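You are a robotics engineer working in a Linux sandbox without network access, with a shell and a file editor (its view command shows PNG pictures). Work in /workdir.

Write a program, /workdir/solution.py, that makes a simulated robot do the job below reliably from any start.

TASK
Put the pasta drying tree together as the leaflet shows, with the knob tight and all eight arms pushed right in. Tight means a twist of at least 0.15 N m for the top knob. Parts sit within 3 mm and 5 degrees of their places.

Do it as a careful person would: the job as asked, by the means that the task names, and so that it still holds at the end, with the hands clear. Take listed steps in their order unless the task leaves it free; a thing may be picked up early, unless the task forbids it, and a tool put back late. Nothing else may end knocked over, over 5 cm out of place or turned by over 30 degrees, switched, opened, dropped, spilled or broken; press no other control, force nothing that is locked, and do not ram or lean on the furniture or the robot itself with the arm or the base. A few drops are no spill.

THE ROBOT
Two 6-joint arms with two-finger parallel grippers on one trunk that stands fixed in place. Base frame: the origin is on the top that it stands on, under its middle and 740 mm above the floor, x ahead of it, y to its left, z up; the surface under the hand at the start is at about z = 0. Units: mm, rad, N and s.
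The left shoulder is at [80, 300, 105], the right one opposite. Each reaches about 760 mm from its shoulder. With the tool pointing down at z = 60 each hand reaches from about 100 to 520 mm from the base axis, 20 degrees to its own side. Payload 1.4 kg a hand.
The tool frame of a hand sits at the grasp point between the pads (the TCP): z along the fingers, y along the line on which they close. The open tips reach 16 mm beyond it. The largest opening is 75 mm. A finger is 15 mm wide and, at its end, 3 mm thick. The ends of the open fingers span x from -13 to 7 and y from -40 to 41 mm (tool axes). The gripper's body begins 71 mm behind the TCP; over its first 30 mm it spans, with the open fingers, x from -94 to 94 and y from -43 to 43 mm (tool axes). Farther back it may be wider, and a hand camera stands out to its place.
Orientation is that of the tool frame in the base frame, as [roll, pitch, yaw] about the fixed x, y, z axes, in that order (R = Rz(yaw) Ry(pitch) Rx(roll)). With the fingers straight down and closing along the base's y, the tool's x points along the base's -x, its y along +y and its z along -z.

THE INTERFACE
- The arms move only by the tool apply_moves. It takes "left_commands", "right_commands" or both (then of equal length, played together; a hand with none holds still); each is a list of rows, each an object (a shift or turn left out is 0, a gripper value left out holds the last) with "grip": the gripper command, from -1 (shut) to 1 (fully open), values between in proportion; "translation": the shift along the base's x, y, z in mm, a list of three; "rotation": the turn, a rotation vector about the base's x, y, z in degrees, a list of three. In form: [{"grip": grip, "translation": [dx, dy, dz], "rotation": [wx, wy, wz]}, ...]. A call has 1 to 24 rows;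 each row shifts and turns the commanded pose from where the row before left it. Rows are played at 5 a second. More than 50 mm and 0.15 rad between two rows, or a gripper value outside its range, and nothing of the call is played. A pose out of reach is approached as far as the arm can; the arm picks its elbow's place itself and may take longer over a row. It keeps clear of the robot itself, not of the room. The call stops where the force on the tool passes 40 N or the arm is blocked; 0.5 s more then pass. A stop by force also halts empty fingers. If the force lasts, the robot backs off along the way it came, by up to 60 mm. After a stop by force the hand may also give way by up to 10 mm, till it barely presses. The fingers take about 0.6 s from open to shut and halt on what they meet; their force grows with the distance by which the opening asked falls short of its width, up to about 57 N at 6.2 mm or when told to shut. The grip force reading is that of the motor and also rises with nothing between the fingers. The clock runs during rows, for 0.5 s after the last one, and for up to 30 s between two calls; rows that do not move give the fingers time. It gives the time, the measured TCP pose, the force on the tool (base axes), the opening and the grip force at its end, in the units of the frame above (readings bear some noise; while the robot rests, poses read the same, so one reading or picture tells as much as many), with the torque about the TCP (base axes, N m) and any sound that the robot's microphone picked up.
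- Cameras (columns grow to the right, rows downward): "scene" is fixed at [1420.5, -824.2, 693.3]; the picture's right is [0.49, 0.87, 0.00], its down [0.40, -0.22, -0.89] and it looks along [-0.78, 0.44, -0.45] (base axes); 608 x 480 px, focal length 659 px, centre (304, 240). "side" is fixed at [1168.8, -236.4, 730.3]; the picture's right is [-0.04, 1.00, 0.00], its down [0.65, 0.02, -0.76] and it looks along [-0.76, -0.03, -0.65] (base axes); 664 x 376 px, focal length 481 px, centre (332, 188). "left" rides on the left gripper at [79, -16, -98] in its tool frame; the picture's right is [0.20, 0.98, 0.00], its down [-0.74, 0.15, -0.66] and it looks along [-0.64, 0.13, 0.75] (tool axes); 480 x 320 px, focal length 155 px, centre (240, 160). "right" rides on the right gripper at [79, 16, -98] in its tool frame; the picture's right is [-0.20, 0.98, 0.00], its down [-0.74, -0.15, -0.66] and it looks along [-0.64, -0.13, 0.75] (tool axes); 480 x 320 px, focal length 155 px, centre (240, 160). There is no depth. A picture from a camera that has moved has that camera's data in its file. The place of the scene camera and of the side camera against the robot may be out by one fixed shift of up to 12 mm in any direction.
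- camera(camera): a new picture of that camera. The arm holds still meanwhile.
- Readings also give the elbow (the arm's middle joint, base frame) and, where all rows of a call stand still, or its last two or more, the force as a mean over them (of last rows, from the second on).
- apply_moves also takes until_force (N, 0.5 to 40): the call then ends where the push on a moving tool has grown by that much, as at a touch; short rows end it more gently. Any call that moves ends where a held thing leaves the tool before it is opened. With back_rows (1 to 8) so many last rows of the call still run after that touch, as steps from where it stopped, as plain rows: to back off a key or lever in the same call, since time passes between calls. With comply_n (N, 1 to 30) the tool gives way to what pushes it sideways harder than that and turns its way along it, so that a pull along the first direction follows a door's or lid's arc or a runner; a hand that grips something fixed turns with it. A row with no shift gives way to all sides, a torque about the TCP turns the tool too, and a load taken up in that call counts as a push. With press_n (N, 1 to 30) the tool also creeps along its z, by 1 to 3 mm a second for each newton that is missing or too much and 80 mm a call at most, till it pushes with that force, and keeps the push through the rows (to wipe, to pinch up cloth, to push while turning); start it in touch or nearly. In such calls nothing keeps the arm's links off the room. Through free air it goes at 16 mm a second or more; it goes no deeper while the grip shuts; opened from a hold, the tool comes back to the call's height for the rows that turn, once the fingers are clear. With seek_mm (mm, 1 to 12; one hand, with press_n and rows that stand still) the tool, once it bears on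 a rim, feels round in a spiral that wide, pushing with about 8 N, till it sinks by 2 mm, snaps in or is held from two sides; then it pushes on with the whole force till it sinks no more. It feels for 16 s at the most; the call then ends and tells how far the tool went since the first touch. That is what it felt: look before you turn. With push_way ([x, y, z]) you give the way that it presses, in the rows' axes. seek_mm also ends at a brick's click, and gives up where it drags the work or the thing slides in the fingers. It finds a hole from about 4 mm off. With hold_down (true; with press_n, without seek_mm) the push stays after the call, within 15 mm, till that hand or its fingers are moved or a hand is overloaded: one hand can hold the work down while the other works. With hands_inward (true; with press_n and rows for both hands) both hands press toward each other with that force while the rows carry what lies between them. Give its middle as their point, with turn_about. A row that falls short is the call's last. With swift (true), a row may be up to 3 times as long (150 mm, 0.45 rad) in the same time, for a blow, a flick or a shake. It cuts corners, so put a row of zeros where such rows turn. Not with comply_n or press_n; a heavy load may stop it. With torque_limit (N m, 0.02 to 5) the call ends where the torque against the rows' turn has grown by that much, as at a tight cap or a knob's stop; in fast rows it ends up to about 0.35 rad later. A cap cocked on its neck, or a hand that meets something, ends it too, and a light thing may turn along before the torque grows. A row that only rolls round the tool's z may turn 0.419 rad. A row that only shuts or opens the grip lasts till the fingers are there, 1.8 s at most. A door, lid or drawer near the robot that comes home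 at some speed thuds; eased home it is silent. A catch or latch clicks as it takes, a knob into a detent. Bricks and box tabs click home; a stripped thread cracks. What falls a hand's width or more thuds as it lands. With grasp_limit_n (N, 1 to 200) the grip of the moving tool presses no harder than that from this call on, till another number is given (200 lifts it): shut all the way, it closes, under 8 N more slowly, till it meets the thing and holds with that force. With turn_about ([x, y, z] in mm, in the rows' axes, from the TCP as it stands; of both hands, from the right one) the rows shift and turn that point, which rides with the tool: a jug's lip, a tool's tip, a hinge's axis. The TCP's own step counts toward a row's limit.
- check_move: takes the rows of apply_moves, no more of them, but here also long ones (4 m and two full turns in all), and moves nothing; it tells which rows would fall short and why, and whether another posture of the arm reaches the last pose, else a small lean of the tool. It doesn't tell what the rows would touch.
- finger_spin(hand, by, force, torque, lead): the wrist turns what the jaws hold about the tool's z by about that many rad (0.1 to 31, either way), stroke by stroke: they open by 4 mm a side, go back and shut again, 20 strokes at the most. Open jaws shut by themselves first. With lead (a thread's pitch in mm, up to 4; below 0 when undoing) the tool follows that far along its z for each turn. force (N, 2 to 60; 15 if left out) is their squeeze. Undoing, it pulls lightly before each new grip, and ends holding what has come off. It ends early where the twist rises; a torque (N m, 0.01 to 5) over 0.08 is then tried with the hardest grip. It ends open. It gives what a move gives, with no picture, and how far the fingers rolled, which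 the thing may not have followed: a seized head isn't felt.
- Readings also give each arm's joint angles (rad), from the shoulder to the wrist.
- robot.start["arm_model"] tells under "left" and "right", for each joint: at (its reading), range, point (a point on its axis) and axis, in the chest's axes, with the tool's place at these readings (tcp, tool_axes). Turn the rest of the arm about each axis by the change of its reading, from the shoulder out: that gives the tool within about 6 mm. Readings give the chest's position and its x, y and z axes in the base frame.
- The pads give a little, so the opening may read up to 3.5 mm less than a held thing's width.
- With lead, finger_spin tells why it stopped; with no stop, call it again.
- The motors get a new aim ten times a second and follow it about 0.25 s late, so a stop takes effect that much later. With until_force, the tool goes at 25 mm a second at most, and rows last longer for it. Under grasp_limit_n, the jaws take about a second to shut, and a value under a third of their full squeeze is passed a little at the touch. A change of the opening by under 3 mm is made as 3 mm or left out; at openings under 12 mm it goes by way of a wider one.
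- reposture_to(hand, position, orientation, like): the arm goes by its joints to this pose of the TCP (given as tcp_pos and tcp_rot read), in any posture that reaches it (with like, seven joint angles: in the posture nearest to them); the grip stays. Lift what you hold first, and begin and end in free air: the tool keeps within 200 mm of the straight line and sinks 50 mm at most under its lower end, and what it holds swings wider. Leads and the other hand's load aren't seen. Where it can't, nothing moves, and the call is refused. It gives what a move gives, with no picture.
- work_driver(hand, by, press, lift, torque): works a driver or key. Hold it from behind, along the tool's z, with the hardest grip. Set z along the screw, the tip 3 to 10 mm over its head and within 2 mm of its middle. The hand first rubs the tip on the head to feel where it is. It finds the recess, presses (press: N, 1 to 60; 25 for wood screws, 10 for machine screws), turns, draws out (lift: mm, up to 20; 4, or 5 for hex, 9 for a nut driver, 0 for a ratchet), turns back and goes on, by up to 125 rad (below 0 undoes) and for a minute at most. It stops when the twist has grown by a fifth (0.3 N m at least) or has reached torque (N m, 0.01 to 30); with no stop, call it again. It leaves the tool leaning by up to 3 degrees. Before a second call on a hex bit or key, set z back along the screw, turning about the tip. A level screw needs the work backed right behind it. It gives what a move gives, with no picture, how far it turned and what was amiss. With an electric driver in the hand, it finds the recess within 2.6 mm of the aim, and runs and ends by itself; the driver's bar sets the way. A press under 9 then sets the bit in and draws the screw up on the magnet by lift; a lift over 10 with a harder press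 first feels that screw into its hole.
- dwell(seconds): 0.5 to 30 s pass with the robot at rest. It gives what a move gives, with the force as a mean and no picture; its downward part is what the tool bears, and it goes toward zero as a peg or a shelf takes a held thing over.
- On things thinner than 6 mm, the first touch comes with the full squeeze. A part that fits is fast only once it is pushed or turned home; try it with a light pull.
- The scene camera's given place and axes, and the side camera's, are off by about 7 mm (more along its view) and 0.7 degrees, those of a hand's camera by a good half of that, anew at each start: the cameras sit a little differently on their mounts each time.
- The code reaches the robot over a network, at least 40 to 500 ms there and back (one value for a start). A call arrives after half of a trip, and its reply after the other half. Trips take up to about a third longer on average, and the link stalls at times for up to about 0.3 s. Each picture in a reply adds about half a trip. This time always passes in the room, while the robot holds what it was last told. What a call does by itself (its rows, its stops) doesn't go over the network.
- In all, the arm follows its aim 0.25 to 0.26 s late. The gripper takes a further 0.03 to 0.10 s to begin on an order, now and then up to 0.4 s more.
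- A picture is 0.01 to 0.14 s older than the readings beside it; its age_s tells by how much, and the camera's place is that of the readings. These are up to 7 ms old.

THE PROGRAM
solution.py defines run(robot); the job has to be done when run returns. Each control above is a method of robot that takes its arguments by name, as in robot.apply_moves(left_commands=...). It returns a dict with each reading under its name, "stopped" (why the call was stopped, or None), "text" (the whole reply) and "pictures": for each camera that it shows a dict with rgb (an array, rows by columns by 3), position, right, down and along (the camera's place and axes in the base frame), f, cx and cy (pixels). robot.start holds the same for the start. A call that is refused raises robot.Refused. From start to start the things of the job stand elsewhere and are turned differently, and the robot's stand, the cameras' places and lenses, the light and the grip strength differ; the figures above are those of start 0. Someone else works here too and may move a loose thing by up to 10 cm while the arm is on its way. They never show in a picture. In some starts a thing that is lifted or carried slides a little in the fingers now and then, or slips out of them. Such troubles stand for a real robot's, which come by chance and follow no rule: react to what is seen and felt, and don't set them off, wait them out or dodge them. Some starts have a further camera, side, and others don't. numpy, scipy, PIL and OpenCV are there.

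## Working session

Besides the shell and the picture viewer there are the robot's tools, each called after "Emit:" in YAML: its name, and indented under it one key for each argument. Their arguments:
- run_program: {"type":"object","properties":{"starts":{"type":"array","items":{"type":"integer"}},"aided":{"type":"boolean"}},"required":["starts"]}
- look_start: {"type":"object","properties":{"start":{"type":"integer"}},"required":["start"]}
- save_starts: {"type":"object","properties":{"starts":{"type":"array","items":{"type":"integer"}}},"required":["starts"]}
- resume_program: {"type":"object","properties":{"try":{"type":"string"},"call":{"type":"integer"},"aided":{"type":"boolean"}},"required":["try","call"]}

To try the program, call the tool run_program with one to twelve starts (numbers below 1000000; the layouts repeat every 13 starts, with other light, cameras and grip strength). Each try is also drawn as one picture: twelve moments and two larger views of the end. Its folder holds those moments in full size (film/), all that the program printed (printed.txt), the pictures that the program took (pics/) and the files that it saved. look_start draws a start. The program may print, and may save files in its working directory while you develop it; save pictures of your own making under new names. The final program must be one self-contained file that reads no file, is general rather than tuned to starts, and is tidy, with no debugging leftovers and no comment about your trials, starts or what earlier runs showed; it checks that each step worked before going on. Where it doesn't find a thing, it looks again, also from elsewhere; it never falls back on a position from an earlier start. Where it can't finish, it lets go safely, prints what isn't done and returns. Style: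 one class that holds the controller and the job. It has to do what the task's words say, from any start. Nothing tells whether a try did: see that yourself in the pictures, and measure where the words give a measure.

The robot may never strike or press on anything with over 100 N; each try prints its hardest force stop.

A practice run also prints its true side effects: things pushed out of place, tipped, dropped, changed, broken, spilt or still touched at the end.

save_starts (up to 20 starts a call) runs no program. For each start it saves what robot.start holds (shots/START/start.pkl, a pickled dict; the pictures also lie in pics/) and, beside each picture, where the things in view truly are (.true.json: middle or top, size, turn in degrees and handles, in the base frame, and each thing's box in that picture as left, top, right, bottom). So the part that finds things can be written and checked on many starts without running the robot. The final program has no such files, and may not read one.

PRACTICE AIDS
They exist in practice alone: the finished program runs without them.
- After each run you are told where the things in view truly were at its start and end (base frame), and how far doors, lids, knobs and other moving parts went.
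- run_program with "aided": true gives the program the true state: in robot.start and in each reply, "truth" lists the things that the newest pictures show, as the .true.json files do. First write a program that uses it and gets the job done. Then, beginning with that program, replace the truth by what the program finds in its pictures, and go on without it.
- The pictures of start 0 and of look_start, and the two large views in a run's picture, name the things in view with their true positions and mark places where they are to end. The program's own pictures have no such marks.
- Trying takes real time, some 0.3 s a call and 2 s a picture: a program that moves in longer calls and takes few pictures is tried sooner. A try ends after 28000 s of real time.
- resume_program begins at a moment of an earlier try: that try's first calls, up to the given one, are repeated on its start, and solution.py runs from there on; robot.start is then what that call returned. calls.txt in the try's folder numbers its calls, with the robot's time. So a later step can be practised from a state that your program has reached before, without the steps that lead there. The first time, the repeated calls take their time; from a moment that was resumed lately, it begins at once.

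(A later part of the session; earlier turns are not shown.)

```bash
cd /workdir && cat src/kin.py src/shapes.py
```

```text
"""Puts a pasta drying tree together with two arms.

A Kalman filter holds the places of all parts together with the errors of the arms and cameras, and
is corrected by matching the parts' edges in every picture. Grasps, viewpoints and paths are chosen
by trying many of them against a model of the room. Lengths are in mm, angles in rad, forces in N.
"""
import re
from functools import lru_cache

import cv2
import numpy as np
from scipy import ndimage
from scipy.sparse.csgraph import dijkstra
from scipy.spatial import ConvexHull
from scipy.spatial.transform import Rotation

EX, EY, EZ = np.eye(3)
DEG = np.pi / 180
HANDS = ('left', 'right')
OTHER = {'left': 'right', 'right': 'left'}


# ---------------------------------------------------------------- poses (4 x 4, alone or in stacks)

def norm(v):
    return np.linalg.norm(v, axis=-1)


def unit(v):
    v = np.asarray(v, float)
    return v / (norm(v)[..., None] + 1e-12)


def wrap(a, period=2 * np.pi):
    return (a + period / 2) % period - period / 2


def pose(R=np.eye(3), p=(0, 0, 0)):
    R, p = np.asarray(R), np.asarray(p)
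    T = np.zeros(np.broadcast_shapes(R.shape[:-2], p.shape[:-1]) + (4, 4))
    T[..., :3, :3], T[..., :3, 3], T[..., 3, 3] = R, p, 1
    return T


def shift(x=0.0, y=0.0, z=0.0):
    return pose(p=np.stack(np.broadcast_arrays(x, y, z), -1))


def plane_turn(i, j, angle):
    T = np.tile(np.eye(4), np.shape(angle) + (1, 1))
    T[..., i, i] = T[..., j, j] = np.cos(angle)
    T[..., j, i], T[..., i, j] = np.sin(angle), -np.sin(angle)
    return T


def rx(angle):
    return plane_turn(1, 2, angle)


def ry(angle):
    return plane_turn(2, 0, angle)


def rz(angle):
    return plane_turn(0, 1, angle)


def inv(T):
    R = np.swapaxes(T[..., :3, :3], -1, -2)
    return pose(R, -(R @ T[..., :3, 3:])[..., 0])


def apply(T, points):
    return np.asarray(points, float) @ T[:3, :3].T + T[:3, 3]


def rotvec(T):
    return Rotation.from_matrix(T[..., :3, :3]).as_rotvec()


def twist(x):
    """The pose of a small move: a shift and a rotation vector."""
    return pose(Rotation.from_rotvec(x[..., 3:]).as_matrix(), x[..., :3])


def untwist(T):
    return np.concatenate([T[..., :3, 3], rotvec(T)], -1)


def adjoint(T):
    """Takes a small move from T's own frame to the outer one."""
    A = np.zeros((6, 6))
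    A[:3, :3] = A[3:, 3:] = T[:3, :3]
    A[:3, 3:] = np.cross(T[:3, 3], T[:3, :3].T).T
    return A


def moved(T, by):
    """T shifted along the outer axes."""
    return pose(T[..., :3, :3], T[..., :3, 3] + by)


def yaw_of(T):
    return np.arctan2(T[..., 1, 0] - T[..., 0, 1], T[..., 0, 0] + T[..., 1, 1])


def blend(A, B, share):
    """The poses these shares of the way from A to B."""
    return A @ twist(np.multiply.outer(share, untwist(inv(A) @ B)))


def gap(A, B):
    """Distance and angle between poses."""
    c = (np.sum(A[..., :3, :3] * B[..., :3, :3], (-1, -2)) - 1) / 2
    return norm(A[..., :3, 3] - B[..., :3, 3]), np.arccos(np.clip(c, -1, 1))


def grid(*values):
    """All combinations of the values, as one flat array for each."""
    return [g.ravel() for g in np.meshgrid(*values, indexing='ij')]


def circle(n):
    return np.arange(n) * 2 * np.pi / n


# ---------------------------------------------------------------- the arms

# Joints: azimuth, shoulder, elbow, wrist pitch, wrist yaw, roll.
BASE = {'left': np.array([60.0, 300.0, 0.0]), 'right': np.array([60.0, -300.0, 0.0])}
LINKS = np.array([(0, 0, 0), (20, 0, 105), (0, 0, 264), (-60, 0, 245), (0, 0, 74), (0, 0, 0)], float)
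AXES = (2, 1, 1, 1, 0, 2)
TOOL = np.array([44.0, 0.0, 166.3])
Q_LOW = np.array([-2.58, -1.0, 0.30, -1.535, -1.53, -2.059])
Q_HIGH = np.array([2.58, 2.05, 3.05, 1.535, 1.53, 2.059])
STIFFNESS = 1000 * np.array([80, 80, 80, 10, 10, 10.0])
FRICTION, LOAD_FRICTION = np.array([0.32, 0.53, 0.75, 0.7, 0.65, 0.55]), np.array([0, 7, 6, 33, 33, 0]) / 1e5
SAG = np.array([0, 0, -0.3, 0.15, 0, 0]) * DEG
MASSES = ((1, 1.4, (0, 0, 132)), (2, 1.0, (-30, 0, 122)), (3, 0.45, (0, 0, 37)), (4, 0.4, (0, 0, 0)),
          (5, 0.7, (9, 0, 71)))


def chain(hand, q, links=LINKS):
    """The frames of the six joints, and of the tool."""
    q = np.asarray(q)
    frames = [pose(p=BASE[hand])]
    for i, axis in enumerate(AXES):
        step = (rx, ry, rz)[axis](q[..., i])
        step[..., :3, 3] = links[i]
        frames.append(frames[-1] @ step)
    return frames[1:] + [frames[-1] @ pose(p=TOOL)]


def fk(hand, q):
    return chain(hand, q)[-1]


def ik(hand, T):
    """Joint angles for tool poses. Limits aren't applied; too far a pose gives a straight elbow."""
    R = T[..., :3, :3]
    wrist = T[..., :3, 3] - R @ TOOL - BASE[hand]
    azimuth = np.arctan2(wrist[..., 1], wrist[..., 0])
    L = rz(-azimuth)[..., :3, :3] @ R
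    pitch = np.arctan2(L[..., 0, 2], L[..., 2, 2]) % (2 * np.pi)
    r = norm(wrist[..., :2]) - LINKS[1, 0] - LINKS[4, 2] * np.sin(pitch)
    z = wrist[..., 2] - LINKS[1, 2] - LINKS[4, 2] * np.cos(pitch)
    upper, fore = norm(LINKS[2:4])
    bend = np.arccos(np.clip((r * r + z * z - upper ** 2 - fore ** 2) / (2 * upper * fore), -1, 1))
    shoulder = np.arctan2(r, z) - np.arctan2(fore * np.sin(bend), upper + fore * np.cos(bend))
    elbow = bend - np.arctan2(LINKS[3, 0], LINKS[3, 2])
    return np.stack([azimuth, shoulder, elbow, wrap(pitch - shoulder - elbow),
                     np.arcsin(np.clip(-L[..., 1, 2], -1, 1)), np.arctan2(L[..., 1, 0], L[..., 1, 1])], -1)


def leeway(q):
    """How far the joints are from their nearest limit."""
    return np.minimum(q - Q_LOW, Q_HIGH - q).min(-1)


def screws(frames):
    """The small move, in the base frame, that each joint makes per rad."""
    axes = np.array([F[:3, a] for F, a in zip(frames, AXES)])
    return np.vstack([np.cross([F[:3, 3] for F in frames[:6]], axes).T, axes.T])


def torques(frames, point, force, joints=6):
    """What a force at a point asks of the joints, in N mm."""
    return np.r_[force, np.cross(point, force)] @ screws(frames) * (np.arange(6) < joints)


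def weight_torques(frames):
    return sum(torques(frames, apply(frames[i], at), -9.81 * mass * EZ, i + 1) for i, mass, at in MASSES)


def friction(hand, q):
    """How far each joint stays behind its command."""
    return (FRICTION + LOAD_FRICTION * np.abs(weight_torques(chain(hand, q)))) * DEG


def read_pose(reply, hand):
    return pose(Rotation.from_euler('xyz', reply[hand + '_tcp_rot']).as_matrix(), reply[hand + '_tcp_pos'])


# The arm as balls (x, y, z, radius), for a finger and by the frame that carries them.
FINGER_BALLS = np.array([(x, r, z, r) for z, r, xs in (
    (14.5, 1.6, (-5, 0.5, 5.5)), (6, 2.2, (-13, -4, 5)), (-4, 3, (-21, -8, 4)), (-15, 4.2, (-31, -14, 3)),
    (-27, 6.5, (-38, -19, 1)), (-40, 9, (-49, -25, -2)), (-56, 12, (-60, -32, -5))) for x in xs])
HAND_BALLS = np.array([(x, y, -82, 15) for x in (-78, -44, -14) for y in (-35, -12, 12, 35)]
                      + [(-44, 0, z, 33) for z in (-105, -135, -165)]
                      + [(5, 4, -140, 12), (27, 8, -132, 12), (48, 12, -124, 12), (66, 15, -116, 12),
                         (85, 18, -106, 20)], float)
LINK_BALLS = {1: np.array([(0, 0, z, 48) for z in (20, 80, 140, 200, 264)], float),
              2: np.array([(-60, 0, z, 42) for z in (10, 60, 110, 160, 205, 245)], float),
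              3: np.array([(0, 0, 35, 40), (-35, 0, 74, 38), (-72, 0, 74, 38)], float)}


def carry(T, balls):
    """Where balls are that these poses carry."""
    return balls[:, :3] @ np.swapaxes(T[..., :3, :3], -1, -2) + T[..., None, :3, 3]


def hand_balls(hand, opening):
    finger = FINGER_BALLS + [0, opening / 2, 0, 0]
    return np.vstack([finger, finger * [1, -1, 1, 1], HAND_BALLS * [1, 1 if hand == 'right' else -1, 1, 1]])


def to_segment(points, a, b):
    """Distance from points (stack, n, 3) to segments (stack, 3)."""
    run, offset = (b - a)[..., None, :], points - a[..., None, :]
    share = np.clip(np.sum(offset * run, -1) / np.sum(run * run, -1), 0, 1)
    return norm(offset - share[..., None] * run)


def distances(a, b):
    """Distances between two sets of points."""
    return np.sqrt(np.maximum(np.sum(a * a, -1)[..., None] + np.sum(b * b, -1) - 2 * a @ b.T, 0))


def to_boxes(points, boxes):
    """Signed distance from points to the nearest of some boxes in their own axes."""
    out = np.abs(points[..., None, :] - boxes[:, 0]) - boxes[:, 1]
    return (norm(np.maximum(out, 0)) + np.minimum(out.max(-1), 0)).min(-1)


# ---------------------------------------------------------------- models of the parts

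class Shape:
    """A thing's model in its own frame: edges to match, solids that hide, boxes and balls that collide."""

    STEP = 2.0

    def __init__(self, colour, weight=0.0, symmetries=np.eye(4)[None]):
        self.colour, self.weight, self.symmetries = colour, weight, symmetries
        self.solids, self.cones, self.edges, self.boxes, self.balls = [], [], [], [], []
        self.rests, self.grasps, self.creases = [], [], True

    def solid(self, lo, hi, cuts=()):
        """A box, cut by further planes (normal, offset)."""
        planes = [(*n, d) for n, d in zip(np.vstack([np.eye(3), -np.eye(3)]), [*hi, *(-np.array(lo, float))])]
        self.solids.append(np.array(planes + [(*unit(n), d / norm(n)) for n, d in cuts]))

    def block(self, lo, hi):
        """A box that collides, filled with balls for when it is carried."""
        lo, hi = np.array(lo, float), np.array(hi, float)
        self.boxes.append([(lo + hi) / 2, (hi - lo) / 2])
        r = min(hi - lo) / 2
        counts = np.ceil((hi - lo - 2 * r) / (1.5 * r)).astype(int) + 1
        self.balls += [(*p, r) for p in zip(*grid(*[np.linspace(a + r, b - r, n) for a, b, n in zip(lo, hi, counts)]))]

    def edge(self, a, b, n1, n2):
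        a, b = np.array(a, float), np.array(b, float)
        n = max(1, int(norm(b - a) / self.STEP + 0.37))
        self.edges += [[a + s * (b - a), (b - a) / n, unit(n1), unit(n2)] for s in (np.arange(n) + 0.5) / n]

    def square(self, T, half, hole=False):
        """The rim of a square face, or of a square hole, that looks along T's z axis."""
        for side in T @ rz(circle(4)):
            self.edge(*apply(side, [(half, -half, 0), (half, half, 0)]), T[:3, 2], side[:3, 0] * (-1 if hole else 1))

    def bar(self, half, z0, z1, ends=(True, True)):
        """A square bar along z."""
        self.solid((-half, -half, z0), (half, half, z1))
        self.block((-half, -half, z0), (half, half, z1))
        for T in rz(circle(4)):
            self.edge(*apply(T, [(half, half, z0), (half, half, z1)]), T[:3, 0], T[:3, 1])
        for end, T in zip(ends, (shift(z=z0) @ rx(np.pi), shift(z=z1))):
            if end:
                self.square(T, half)

    def rim(self, T, radius, n1, n2):
        """A circle about T's z axis; the normals beside it are given as (outward, along z)."""
        n = int(2 * np.pi * radius / self.STEP) // 4 * 4 + 4
        for R in (T @ rz(circle(n)))[:, :3, :3]:
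            self.edges.append([T[:3, 3] + radius * R[:, 0], R[:, 1] * 2 * np.pi * radius / n,
                               R @ unit([n1[0], 0, n1[1]]), R @ unit([n2[0], 0, n2[1]])])

    def turned(self, profile):
        """A turned body, given by (radius, z) from bottom to top."""
        steps = list(zip(profile, profile[1:]))
        normals = [(0, -1)] + [(b[1] - a[1], a[0] - b[0]) for a, b in steps] + [(0, 1)]
        for (r, z), n1, n2 in zip(profile, normals, normals[1:]):
            self.rim(shift(z=z), r, n1, n2)
        for (r0, z0), (r1, z1) in steps:
            self.cones.append((r0, z0, r1, z1))
            slope, r = (r0 - r1) / (z1 - z0), max(r0, r1)
            self.solid((-r, -r, z0), (r, r, z1),
                       [((np.cos(a), np.sin(a), slope), 0.97 * r0 + slope * z0) for a in circle(10)])
        r = max(r for r, _ in profile)
        self.block((-r, -r, profile[0][1]), (r, r, profile[-1][1]))

    def pinch(self, width, places, frame=np.eye(4), cost=0.0):
        """Grasps that close along the frame's y axis, coming from all round it. A place is (point, cost)."""
        for point, extra in places:
            for angle, depth in zip(*grid(circle(72), (5, 0, -4, -8))):
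                T = pose(p=point) @ frame @ ry(angle) @ shift(z=depth)
                self.grasps.append((T, width, cost + extra + max(0, -depth) ** 2 / 40))

    def leaves_room(self, grasp):
        balls = hand_balls('right', grasp[1] + 8)
        return np.min(to_boxes(apply(grasp[0], balls[:, :3]), self.boxes) - balls[:, 3]) > 3

    def finish(self):
        self.edges = np.reshape(self.edges, (-1, 4, 3))
        self.boxes, self.balls = np.reshape(self.boxes, (-1, 2, 3)), np.reshape(self.balls, (-1, 4))
        size = max(len(s) for s in self.solids)
        self.planes = np.array([np.vstack([s] + [s[:1]] * (size - len(s))) for s in self.solids])
        points = np.vstack([self.edges[:, 0], self.balls[:, :3]])
        self.middle = (points.min(0) + points.max(0)) / 2
        self.radius = norm(points - self.middle).max() + (10 if self.creases else 70)
        self.grasps = [np.array(column) for column in zip(*filter(self.leaves_room, self.grasps))]
        self.rests = [moved(T, -apply(T, self.middle) * [1, 1, 0] - apply(T, points)[:, 2].min() * EZ)
                      for T in self.rests]
        return self

    def contours(self, eye):
        """Edge points that face the eye: place, step along the edge, and the outward way (zero at a crease)."""
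        P, D, N1, N2 = self.edges.transpose(1, 0, 2)
        view = unit(eye - P)
        f1, f2 = np.sum(N1 * view, 1), np.sum(N2 * view, 1)
        front, back = np.maximum(f1, f2), np.minimum(f1, f2)
        sharp = (np.sum(N1 * N2, 1) < 0.6) & self.creases
        keep = (front > 0) & ((back < 0) | (sharp & (back > 0.12)))
        found = [(P[keep], D[keep], ((N1 + N2) * (back < 0)[:, None])[keep])]
        for r0, z0, r1, z1 in self.cones:
            c = (r0 + (r1 - r0) / (z1 - z0) * (eye[2] - z0)) / max(norm(eye[:2]), 1e-6)
            if abs(c) < 1:
                n = max(1, int((z1 - z0) / self.STEP + 0.37))
                share = ((np.arange(n) + 0.5) / n)[:, None]
                for a in np.arctan2(eye[1], eye[0]) + np.arccos(c) * np.array([1, -1]):
                    out = np.array([np.cos(a), np.sin(a), 0])
                    start, run = r0 * out + z0 * EZ, (r1 - r0) * out + (z1 - z0) * EZ
                    found.append((start + share * run, np.tile(run / n, (n, 1)), np.tile(out, (n, 1))))
        return [np.vstack(part) for part in zip(*found)]

    def hides(self, eye, points, grow=-0.3):
        """Which of the points lie behind or inside this shape, seen from the eye."""
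        hidden = np.zeros(len(points), bool)
        near = to_segment(self.middle[None], eye[None], points)[:, 0] < self.radius + max(grow, 0)
        if near.any():
            normals = self.planes[..., :3]
            rate = np.tensordot(points[near] - eye, normals, (1, 2))
            t = (self.planes[..., 3] + grow - normals @ eye) / np.where(np.abs(rate) < 1e-9, 1e-9, rate)
            enter = np.where(rate < 0, t, 0).max(2).clip(0)
            leave = np.where(rate >= 0, t, 1).min(2).clip(None, 1)
            hidden[near] = (enter < leave).any(1)
        return hidden


SIDES = [np.eye(4), rx(np.pi / 2), rx(np.pi), rx(-np.pi / 2)]


def foot_shape(upper):
    s = Shape('pale', 1.3, rz(circle(2)))
    notch, flat, toe, hole = 20.5, 44, 16, 10.4
    z0, z1 = (15, 30) if upper else (0, 15)
    half = [(notch, 15), (notch, 0), (120, 0), (120, toe), (flat, 30)] if upper else \
        [(120, 0), (120, toe), (flat, 30), (notch, 30), (notch, 15)]
    side = np.array(half + [(-x, z) for x, z in half[::-1]], float)
    runs = np.roll(side, -1, 0) - side
    normals = np.stack([runs[:, 1], 0 * runs[:, 0], -runs[:, 0]], 1)
    for i, (x, z) in enumerate(side):
        s.edge((x, -20, z), (x, 20, z), normals[i - 1], normals[i])
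        for y in (-20, 20):
            s.edge((x, y, z), (x + runs[i, 0], y, z + runs[i, 1]), normals[i], (0, y, 0))
    s.square(shift(z=z1), hole, hole=True)
    s.square(shift(z=z0) @ rx(np.pi), hole, hole=True)
    slope = (30 - toe) / (120 - flat)
    for k in (1, -1):
        s.solid((-120, -20, 0), (120, 20, 30), [((-k, 0, 0), -notch), ((k * slope, 0, 1), 30 + slope * flat)])
        s.solid((-flat, -20, z0), (flat, 20, z1), [((-k, 0, 0), -hole)])
        s.solid((-flat, -20, z0), (flat, 20, z1), [((0, -k, 0), -hole)])
    s.block((-75, -20, 0), (75, 20, 30))
    s.block((-120, -20, 0), (120, 20, 24))
    s.pinch(40, [((x, 0, 16), abs(x) / 30) for x in (-62, -48, -36, 36, 48, 62)])
    s.rests = SIDES
    return s.finish()


def post_shape():
    s = Shape('pale', 1.0, rz(circle(4)))
    s.bar(10, 0, 28, (True, False))
    s.bar(14, 28, 208)
    s.bar(6.9, 208, 290, (False, True))
    s.turned([(3, 290), (3, 300)])
    s.pinch(28, [((0, 0, z), abs(z - 130) / 40) for z in (80, 105, 130, 155, 180)])
    s.rests = SIDES[1:2]
    return s.finish()


def hub_shape(colour, turn):
    """A hub in the frame of its faces; its square hole is turned against them."""
    s = Shape(colour, 0.5, np.vstack([rz(circle(4)), shift(z=26) @ rx(np.pi) @ rz(circle(4))]))
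    s.bar(29, 0, 26)
    s.solids.clear()
    for T in rz(circle(4)):
        s.solid((-29, -29, 0), (29, 29, 26), [(-(rz(turn) @ T)[:3, 0], -7.3)])
        s.rim(T @ shift(28.3, 0, 13) @ ry(np.pi / 2), 6.5, (0, 1), (-1, 0))
    s.square(shift(z=26) @ rz(turn), 7.3, hole=True)
    s.square(rx(np.pi) @ rz(turn), 7.3, hole=True)
    s.pinch(58, [((x, 0, 13), abs(x) / 20) for x in (-14, 0, 14)])
    s.pinch(26, [((-14, 0, 13), 1.0)], rx(np.pi / 2))
    s.rests = SIDES[:2]
    return s.finish()


def collar_shape():
    s = Shape('pale', 0.15, np.vstack([rz(circle(24)), shift(z=30) @ rx(np.pi) @ rz(circle(24))]))
    s.turned([(17.9, 0), (17.9, 30)])
    s.rim(shift(z=30), 10.2, (0, 1), (-1, 0))
    s.rim(shift(z=0), 10.2, (0, -1), (-1, 0))
    s.pinch(36, [((0, 0, 15), 0.0)])
    s.rests = SIDES[:2]
    return s.finish()


def knob_shape():
    s = Shape('dark', 0.2, rz(circle(24)))
    s.turned([(13.7, 0), (13.7, 11.5), (16.8, 17), (16.8, 27), (9, 35)])
    s.pinch(34, [((0, 0, 22), 0.0)])
    s.rests = [np.eye(4), rx(np.pi), rx(np.pi / 2 - 0.18)]
    return s.finish()


def dowel_shape():
    s = Shape('pale', 0.12, np.vstack([rz(circle(24)), rx(np.pi) @ rz(circle(24))]))
    s.turned([(6, -85), (6, 85)])
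    s.pinch(12, [((0, 0, z), abs(z) / 25) for z in (-25, 0, 25)])
    s.rests = SIDES[1:2]
    return s.finish()


def rack_shape():
    """The rest that four dowels lie on, side by side along x."""
    s = Shape('pale')
    for lo, hi in (((-64, -56, 0), (64, -44, 17)), ((-64, 44, 0), (64, 56, 17)), ((-12, -44, 0), (12, 44, 5))):
        s.solid(lo, hi)
        s.block(lo, hi)
    return s.finish()


@lru_cache(maxsize=8)
def fingers_shape(opening):
    """Both fingers in the tool's frame. Only their silhouettes are matched."""
    s = Shape('robot')
    s.creases = False
    sections = ((-5.8, 8.1, 1.5, 14), (-27.3, 9.1, 6, -15.3), (-45.8, 10.4, 16.7, -44), (-62, 11, 24, -66))
    for side in (1, -1):
        ends = np.array([[(x0, 0, z), (x1, 0, z), (x1, y, z), (x0, y, z)] for x0, x1, y, z in sections])
        ends = (ends + [0, opening / 2, 0]) * [1, side, 1]
        for a, b in zip(ends[:2], ends[1:]):
            faces = side * np.cross(np.roll(b, -1, 0) - b, a - b)
            for i in range(4):
                s.edge(a[i], b[i], faces[i - 1], faces[i])
        for a, b in ((ends[0] + 2 * EZ, ends[1]), (ends[1], ends[3])):
            s.solids.append(ConvexHull(np.vstack([a, b])).equations * [1, 1, 1, -1])
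    s.solid((-85, -55, -100), (12, 55, -52))
    return s.finish()
```

```bash
cd /workdir && cat src/picture.py src/world.py
```

```text
# ---------------------------------------------------------------- pictures

def ramp(value, zero, one):
    return np.clip((value - zero) / (one - zero), 0, 1)


class Picture:
    """A camera picture with its pinhole model; the pose has x right, y down and z along the view."""

    WAYS = 8

    def __init__(self, shot):
        self.image = cv2.GaussianBlur(np.asarray(shot['rgb'], np.float32), (0, 0), 0.6)
        self.f = shot['f']
        self.centre = np.array([shot['cx'] - 0.5, shot['cy'] - 0.5])
        self.size = np.array(self.image.shape[1::-1])
        u, _, vt = np.linalg.svd(np.stack([shot['right'], shot['down'], shot['along']], 1))
        self.pose = pose(u @ vt, shot['position'])
        red, green, blue = np.log(self.image + 4).transpose(2, 0, 1)
        self.tones = np.stack([red - green, blue - green, green], -1)
        across, down = (cv2.Sobel(self.image, cv2.CV_32F, i, 1 - i) / 8 for i in (1, 0))
        xx, xy, yy = (np.sum(a * b, 2) for a, b in ((across, across), (across, down), (down, down)))
        steps = [np.sqrt(np.abs(np.cos(a) ** 2 * xx + np.sin(2 * a) * xy + np.sin(a) ** 2 * yy), dtype=np.float32)
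                 for a in circle(self.WAYS) / 2]
        self.edges = np.array([cv2.GaussianBlur(ramp(step - steps[i - self.WAYS // 2], 1.0, 9.0), (0, 0), 1.0)
                               for i, step in enumerate(steps)])
        self.colours = {}

    def classify(self, table):
        """Tells wood, table and robot apart, given the table's tones in this camera."""
        red, blue, light = (self.tones - np.float32(table)).transpose(2, 0, 1)
        glare = ramp(self.image[..., 0], 238, 248) * ramp(blue, 0.09, 0.03)
        wood = np.maximum(glare, ramp(red - 0.7 * blue, 0.2, 0.34) * ramp(red, 0.1, 0.2))
        self.colours = {'wood': wood, 'pale': wood * ramp(light, -1.7, -1.2),
                        'dark': np.maximum(wood * ramp(light, 0.2, -0.1), ramp(light, -0.9, -1.3)),
                        'robot': ramp(light, 0.0, -0.4) * ramp(red, 0.42, 0.32),
                        'table': ramp(np.hypot(red, 0.8 * blue), 0.11, 0.07) * ramp(light, -1.3, -1.0)}

    def project(self, points):
        return self.centre + self.f * points[..., :2] / np.maximum(points[..., 2:], 1e-3)

    def inside(self, pixels, border=2):
        return np.all((pixels >= border) & (pixels <= self.size - 1 - border), -1)

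    def sample(self, image, pixels):
        pixels = np.ascontiguousarray(pixels, np.float32)
        return cv2.remap(image, pixels, None, cv2.INTER_LINEAR, borderMode=cv2.BORDER_REPLICATE)

    def on_plane(self, camera, height=0.0):
        """Where each pixel's ray meets a level plane; far away if it doesn't."""
        flat = (np.stack(np.meshgrid(*map(np.arange, self.size)), -1) - self.centre) / self.f
        rays = flat @ camera[:3, :2].T + camera[:3, 2]
        return camera[:2, 3] + rays[..., :2] * (camera[2, 3] - height) / np.maximum(-rays[..., 2:], 1e-3)


class Outline:
    """The edges that a shape shows in a picture, and their fit to that picture."""

    def __init__(self, picture, shape, X, hidden):
        """X is the shape's pose in the camera's frame; hidden tells which points there other things cover."""
        self.picture, self.shape = picture, shape
        eye = inv(X)[:3, 3]
        P, D, out = shape.contours(eye)
        seen = apply(X, P)
        pixels = picture.project(seen)
        length = norm(picture.project(apply(X, P + D)) - pixels)
        keep = np.flatnonzero((seen[:, 2] > 20) & picture.inside(pixels, 4) & (length > 0.05))
        spacing = max(1.5, length[keep].sum() / 260)
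        keep = keep[np.diff(np.cumsum(length[keep]) // spacing, prepend=-1) > 0]
        keep = keep[~shape.hides(eye, P[keep])]
        keep = keep[~hidden(seen[keep])]
        self.points, self.steps, self.outward = P[keep], D[keep], out[keep]
        self.lengths = np.maximum(length[keep], spacing)
        self.outer = self.outward.any(1)
        self.length = self.lengths.sum()

    def at(self, X):
        """Pixels, outward normals, and how the pixels follow a small move of the shape."""
        picture, seen = self.picture, apply(X, self.points)
        pixels = picture.project(seen)
        lens = np.concatenate([np.tile(picture.f * np.eye(2), (len(seen), 1, 1)),
                               (picture.centre - pixels)[..., None]], 2) @ X[:3, :3] / seen[:, 2, None, None]
        normals = unit(np.einsum('nij,nj->ni', lens, self.steps))[:, ::-1] * [1, -1]
        normals[np.einsum('ni,nij,nj->n', normals, lens, self.outward) < 0] *= -1
        return pixels, normals, np.concatenate([lens, np.cross(self.points[:, None], lens)], 2)

    def spread(self, X, cov):
        """The ways in which the pose is unsure (columns, one sigma each), and the pixels that each amounts to."""
        _, normals, flow = self.at(X)
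        rows = np.einsum('ni,nij->nj', normals, flow)
        root = np.linalg.cholesky(cov + 1e-12 * np.eye(6))
        sizes, ways = np.linalg.eigh(root.T @ rows.T @ rows @ root / len(rows))
        return root @ ways, np.sqrt(sizes.clip(0))

    def guesses(self, X, cov, rng):
        """The few poses within the uncertainty at which the outline lies best on edges."""
        ways, sizes = self.spread(X, cov)
        if sizes[-1] < 0.7:
            return [X]
        picture, some = self.picture, slice(None, None, 1 + len(self.points) // 70)
        pixels, normals, flow = (a[some] for a in self.at(X))
        draws = 1.3 * rng.standard_normal((int(min(9000, 3 * np.prod(1 + 3 * sizes))), 6)) * (sizes > 0.35)
        draws[0] = 0
        shifted = pixels + (draws @ (flow @ ways).reshape(-1, 6).T).reshape(len(draws), -1, 2)
        u, v = np.clip(np.rint(shifted).astype(np.int32), 0, picture.size - 1).transpose(2, 0, 1)
        way = np.rint(np.arctan2(normals[:, 1], normals[:, 0]) / np.pi * picture.WAYS).astype(int) % picture.WAYS
        colour = picture.sample(picture.colours[self.shape.colour], shifted - 1.5 * normals * self.outer[some, None])
        score = np.mean((0.25 + picture.edges[way, v, u]) * colour, 1) - 0.004 * np.sum(draws ** 2, 1)
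        found = []
        for _ in range(3):
            best = draws[score.argmax()]
            found.append(X @ twist(ways @ best))
            score[norm((draws - best) * sizes) < 2.5] = -1
            if score.max() < 0:
                break
        return found

    def offsets(self, pixels, normals, reach):
        """How far along its normal each point finds an edge, and how clear that edge is."""
        picture, along = self.picture, np.arange(-reach - 1, reach + 1.1, 0.5)
        profile = picture.sample(picture.image, pixels[:, None] + along[:, None] * normals[:, None])
        step = norm(profile[:, 2:] - profile[:, :-2])
        peaks = (step[:, 1:-1] >= step[:, :-2]) & (step[:, 1:-1] > step[:, 2:])
        score = np.minimum(step[:, 1:-1], 30) * peaks * np.exp(-0.5 * (along[2:-2] / reach) ** 2)
        i, j = np.arange(len(score)), score.argmax(1)
        a, b, c = step[i, j], step[i, j + 1], step[i, j + 2]
        offset = along[j + 2] + np.clip(0.25 * (a - c) / np.minimum(a - 2 * b + c, -1e-6), -0.5, 0.5)
        inner = pixels + (offset - 1.5 * self.outer)[:, None] * normals
        colour = picture.sample(picture.colours[self.shape.colour], inner[None])[0]
        return offset, ramp(score[i, j], 4, 14) * ramp(colour, 0.1, 0.5)

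    def refine(self, X, prior, cov, reaches):
        """Draws the pose onto the edges. Gives it, the share of edges found, and what they tell of prior's error."""
        stiffness = np.linalg.inv(cov + 1e-12 * np.eye(6))
        for reach in reaches:
            pixels, normals, flow = self.at(X)
            offset, clear = self.offsets(pixels, normals, reach)
            rows, so_far, x = np.einsum('ni,nij->nj', normals, flow), untwist(inv(prior) @ X), np.zeros(6)
            for _ in range(3):
                weight = clear * np.minimum(self.lengths, 3) / (1 + ((offset - rows @ x) * 2.5 / reach) ** 2) ** 2
                information, pull = rows.T @ (rows * weight[:, None]), rows.T @ (weight * offset)
                x = np.linalg.solve(information + stiffness, pull - stiffness @ so_far)
            X = X @ twist(x)
        worth = self.lengths * np.where(self.outer, 1, 0.35)
        share = np.sum(worth * ramp(clear, 0, 0.5) * ramp(np.abs(offset - rows @ x), 1.2, 0.6)) / worth.sum()
        return X, share, information, information @ so_far + pull


def match(picture, shape, X, cov, hidden, rng, outline=None):
    """Fits a shape whose pose in the camera's frame is about X. Gives what refine gives and the edges' length."""
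    outline = outline or Outline(picture, shape, X, hidden)
    if outline.length < 20:
        return None
    fits = [outline.refine(guess, X, cov, (3, 2)) for guess in outline.guesses(X, cov, rng)]
    best = max(fits, key=lambda fit: fit[1])[0]
    if gap(best, X)[0] > 0.7 or gap(best, X)[1] > DEG:
        outline = Outline(picture, shape, best, hidden)
    return (*outline.refine(best, X, cov, (2, 1.5, 1.5)), outline.length) if outline.length >= 20 else None


# ---------------------------------------------------------------- what is known of the world

def sigmas(shifts, degrees):
    return np.r_[np.broadcast_to(shifts, 3), np.broadcast_to(degrees, 3) * DEG]


class Body:
    """A part or a camera. Its pose is held relative to its parent: the table (None), a hand or another body."""

    def __init__(self, name, shape, T, parent):
        self.name, self.shape, self.pose, self.parent = name, shape, T, parent
        self.state = None
        self.seen = self.missed = -1
        self.fitted = False


class World:
    """A Kalman filter over the errors of the arms, the cameras' mounts and the places of the parts."""

    # An arm's errors: its mount, and for each joint an offset, flex, play and an unforeseeable rest; link lengths.
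    MOUNT, OFFSET, FLEX, PLAY, SLOP, LENGTHS = (slice(6 * i, 6 * i + 6) for i in range(6))
    SLOP_SIGMA = np.array([0.12, 0.08, 0.08, 0.12, 0.15, 0.2]) * DEG
    ARM_SIGMA = np.r_[sigmas(2.5, 0.25), np.array([1, 1.5, 1.5, 2, 2, 2]) * DEG, np.full(6, 1e-4 * DEG),
                      np.full(6, 0.15 * DEG), SLOP_SIGMA, np.full(6, 0.7)]

    def __init__(self, start, rng):
        self.rng = rng
        self.cov = np.diag(np.tile(self.ARM_SIGMA, 2) ** 2)
        stand = np.vstack([np.vstack([adjoint(pose(p=-BASE[hand])), np.zeros((30, 6))]) for hand in HANDS])
        self.cov += stand @ np.diag(sigmas(2, (0.8, 0.8, 0.1)) ** 2) @ stand.T
        self.errors = {hand: np.zeros(36) for hand in HANDS}
        self.joints = {hand: ik(hand, read_pose(start, hand)) for hand in HANDS}
        self.opening = {hand: start[hand + '_gripper_width'] for hand in HANDS}
        self.bodies, self.parts, self.cameras, self.mounts = [], [], {}, {}
        self.table_tones, self.calibrations, self.looks = {}, dict.fromkeys(HANDS, 0), 0
        for name, shot in start['pictures'].items():
            T = Picture(shot).pose
            if name in HANDS:
                self.mounts[name] = inv(read_pose(start, name)) @ T
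                self.cameras[name] = self.add(name, None, self.mounts[name], sigmas((2.7, 2.7, 4.5), 0.3), name)
            else:
                self.cameras[name] = self.add(name, None, T, sigmas((8, 8, 12), 0.6))

    def add(self, name, shape, T, sigma, parent=None):
        body = Body(name, shape, T, parent)
        body.state = slice(len(self.cov), len(self.cov) + 6)
        self.cov = np.pad(self.cov, (0, 6))
        self.loosen(body, sigma)
        self.bodies.append(body)
        if shape:
            self.parts.append(body)
        return body

    @staticmethod
    def arm_state(hand):
        return slice(0, 36) if hand == 'left' else slice(36, 72)

    def arm(self, hand, q):
        """The tool's true pose at these readings, and how it moves with each of the arm's errors."""
        e, load = self.errors[hand], weight_torques(chain(hand, q))
        lean = np.tanh(load / 50)
        links = LINKS.copy()
        stretched = ((1, 0), (2, 0), (2, 2), (3, 0), (3, 2), (4, 2))
        links[tuple(zip(*stretched))] += e[self.LENGTHS]
        base = pose(p=BASE[hand])
        mount = base @ twist(e[self.MOUNT]) @ inv(base)
        bent = q + e[self.OFFSET] + e[self.FLEX] * load + e[self.PLAY] * lean + e[self.SLOP]
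        frames = [mount @ F for F in chain(hand, bent, links)]
        turns = screws(frames)
        slides = np.array([np.r_[frames[i - 1][:3, axis], 0, 0, 0] for i, axis in stretched]).T
        return frames[-1], np.hstack([adjoint(mount @ base), turns, turns * load, turns * lean, turns, slides])

    def readings_for(self, hand, T):
        """The joint readings at which the tool truly has this pose."""
        q = wanted = ik(hand, T)
        for _ in range(3):
            q = q + wanted - ik(hand, self.arm(hand, q)[0])
        return q

    def place(self, thing):
        """The pose of a body or a hand in the base frame."""
        if thing is None:
            return np.eye(4)
        if thing in HANDS:
            return self.arm(thing, self.joints[thing])[0]
        return self.place(thing.parent) @ thing.pose

    def sway(self, thing):
        """The small move, in the base frame, that each error in the state gives a body or a hand."""
        if isinstance(thing, Body):
            J = self.sway(thing.parent)
            J[:, thing.state] = adjoint(self.place(thing))
            return J
        J = np.zeros((6, len(self.cov)))
        if thing:
            J[:, self.arm_state(thing)] = self.arm(thing, self.joints[thing])[1]
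        return J

    def relative(self, body, to):
        """How the errors move a body against another thing, in the body's own frame."""
        return adjoint(inv(self.place(body))) @ (self.sway(body) - self.sway(to))

    def doubt(self, body, to=None):
        H = self.relative(body, to)
        return H @ self.cov @ H.T

    def read(self, hand, q):
        """Takes new joint readings. The farther a joint has gone, the less is known of its slop."""
        change = np.abs(q - self.joints[hand])
        kept = np.exp(-change / 0.3 - 0.25 * np.tanh(change / (0.4 * DEG)))
        rows = np.arange(72)[self.arm_state(hand)][self.SLOP]
        self.errors[hand][self.SLOP] *= kept
        self.cov[rows] *= kept[:, None]
        self.cov[:, rows] *= kept
        self.cov[rows, rows] += self.SLOP_SIGMA ** 2 * (1 - kept ** 2)
        self.joints[hand] = q

    def loosen(self, body, sigma, frame=None):
        """Allows for an unknown move of a body, in its own axes or about another frame."""
        A = np.eye(6) if frame is None else adjoint(inv(self.place(body)) @ frame)
        self.cov[body.state, body.state] += A @ np.diag(sigma ** 2) @ A.T

    def attach(self, body, parent):
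        """Lets a body move with another parent from now on."""
        H = self.relative(body, parent)
        body.pose, body.parent = inv(self.place(parent)) @ self.place(body), parent
        self.cov[body.state] = H @ self.cov
        self.cov[:, body.state] = self.cov @ H.T

    def reset(self, body, parent, T, sigma):
        """Forgets where a body was and puts it at a pose relative to a parent."""
        body.pose, body.parent = T, parent
        self.cov[body.state] = 0
        self.cov[:, body.state] = 0
        self.loosen(body, sigma)

    def correct(self, H, information, pull):
        """A Kalman step for a measurement of H times the errors, in information form."""
        spread = self.cov @ H.T
        gain = spread @ np.linalg.inv(np.eye(len(H)) + information @ H @ spread)
        step = gain @ pull
        self.cov -= gain @ information @ spread.T
        self.cov = (self.cov + self.cov.T) / 2
        for hand in HANDS:
            self.errors[hand] += step[self.arm_state(hand)]
        for body in self.bodies:
            body.pose = body.pose @ twist(step[body.state])

    def constrain(self, body, to, frame, wanted, sigma):
        """Takes it as known that a frame on a body has the wanted pose, in the axes with a finite sigma."""
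        T = self.place(body) @ frame
        information = np.diag(1 / sigma ** 2)
        self.correct(adjoint(inv(frame)) @ self.relative(body, to), information, information @ untwist(inv(T) @ wanted))

    def arm_balls(self, hand):
        """The places and radii of the balls that make up an arm."""
        T = self.place(hand)
        frames = chain(hand, ik(hand, T))
        groups = [(T, hand_balls(hand, self.opening[hand]))] + [(frames[i], b) for i, b in LINK_BALLS.items()]
        return np.vstack([carry(F, b) for F, b in groups]), np.concatenate([b[:, 3] for _, b in groups])

    def screen(self, name, without=(), camera=None):
        """A test of which points in a camera's frame are hidden from it by the robot or by parts."""
        arms = [hand for hand in HANDS if camera is None or hand != name]
        camera = self.place(self.cameras[name]) if camera is None else camera
        eye, fingers = camera[:3, 3], 2 * len(FINGER_BALLS)
        covers = [(part.shape, inv(self.place(part)), -0.3) for part in self.parts if part not in without]
        covers += [(fingers_shape(round(self.opening[hand], 1)),
                    self.cameras[hand].pose @ inv(camera) if hand == name else inv(self.place(hand)),
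                    1.2 if hand == name else 2.5) for hand in HANDS if hand not in without]
        centres, radii = (np.concatenate([a[fingers:] for a in both]) for both in zip(*map(self.arm_balls, arms)))
        apart = norm(centres - eye) > radii + 25

        def hidden(points):
            points = apply(camera, points)
            mask = (to_segment(centres[apart], eye, points) < radii[apart]).any(1)
            for shape, back, grow in covers:
                mask[~mask] = shape.hides(apply(back, eye), apply(back, points[~mask]), grow)
            return mask
        return hidden

    def shows(self, hand, tool, points):
        """The share of the points that a hand's camera would have in view, or in front of it, from a tool pose."""
        camera = tool @ self.cameras[hand].pose
        seen = apply(inv(camera), points)
        within = (np.abs(seen[:, 0]) < 1.35 * seen[:, 2]) & (np.abs(seen[:, 1]) < 0.93 * seen[:, 2])
        return np.mean(within & ~self.screen(hand, camera=camera)(seen - 24 * unit(seen)))

    def develop(self, name, shot):
        """Makes a picture ready for matching, and takes the arm's readings from it."""
        picture = Picture(shot)
        if name in HANDS:
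            self.read(name, ik(name, picture.pose @ inv(self.mounts[name])))
        red, blue = picture.tones[..., 0], picture.tones[..., 1]
        near = norm(picture.on_plane(self.place(self.cameras[name])) - [120, -200]) < 380
        green = near & (red < -0.07) & (blue < -0.05) & (blue > -0.32) & (picture.tones[..., 2] > 4)
        count, tones = self.table_tones.get(name, (300, (-0.19, -0.17, 4.8)))
        if green.sum() > 0.7 * count:
            self.table_tones[name] = count, tones = max(count, green.sum()), np.median(picture.tones[green], 0)
        picture.classify(tones)
        self.looks += 1
        return picture

    def take(self, H, fit, X, floor):
        """Corrects the filter by a fit, allowing for errors that all its edges have in common."""
        view = adjoint(inv(X))
        distance = norm(X[:3, 3])
        common = np.diag(floor ** 2) + view @ np.diag(sigmas((0, 0, 0.003 * distance), 0.04) ** 2) @ view.T
        soften = np.linalg.inv(np.eye(6) + fit[2] @ common)
        self.correct(H, soften @ fit[2], soften @ fit[3])

    def see_fingers(self, hand, picture):
        """Learns how a hand's camera sits from where it shows the fingers."""
        camera = self.cameras[hand]
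        H, X = -adjoint(inv(self.place(hand))) @ (self.sway(camera) - self.sway(hand)), inv(camera.pose)
        fit = match(picture, fingers_shape(round(self.opening[hand], 1)), X, H @ self.cov @ H.T,
                    self.screen(hand, [hand]), self.rng)
        if fit and fit[1] > 0.7:
            self.take(H, fit, X, sigmas(1.2, 0.6))
            self.calibrations[hand] += 1

    def see_part(self, name, picture, part, slack=None):
        """Matches one part, if need be with added slack. True if found, False if missed, None if out of view."""
        camera = self.cameras[name]
        X, H = inv(self.place(camera)) @ self.place(part), self.relative(part, camera)
        cov = H @ self.cov @ H.T + (0 if slack is None else slack)
        fit = match(picture, part.shape, X, cov + np.diag(sigmas(0.2, 0.2) ** 2), self.screen(name, [part]), self.rng)
        if not fit or (fit[1] < 0.6 and fit[4] < 45):
            return None
        if fit[1] < 0.6:
            part.missed = self.looks
            return False
        if slack is not None:
            self.cov[part.state, part.state] += slack
        self.take(H, fit, X, sigmas(0.15, 0.15))
        part.seen = self.looks
        return True

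    def see(self, name, picture):
        """Corrects the filter by all that a picture shows, the clearest things first."""
        if name in HANDS and self.calibrations[name] < 3 and self.opening[name] > 70:
            self.see_fingers(name, picture)
        back = inv(self.place(self.cameras[name]))

        def rank(part):
            seen = apply(back @ self.place(part), part.shape.edges[::9, 0])
            shown = (seen[:, 2] > 20) & picture.inside(picture.project(seen))
            return np.sum(shown / np.maximum(norm(seen), 80) ** 2) * (0.1 if part.name == 'dowel' else 1)
        ranks = {part: rank(part) for part in self.parts}
        for part in sorted(self.parts, key=ranks.get, reverse=True):
            if ranks[part] > 0:
                self.see_part(name, picture, part)
```

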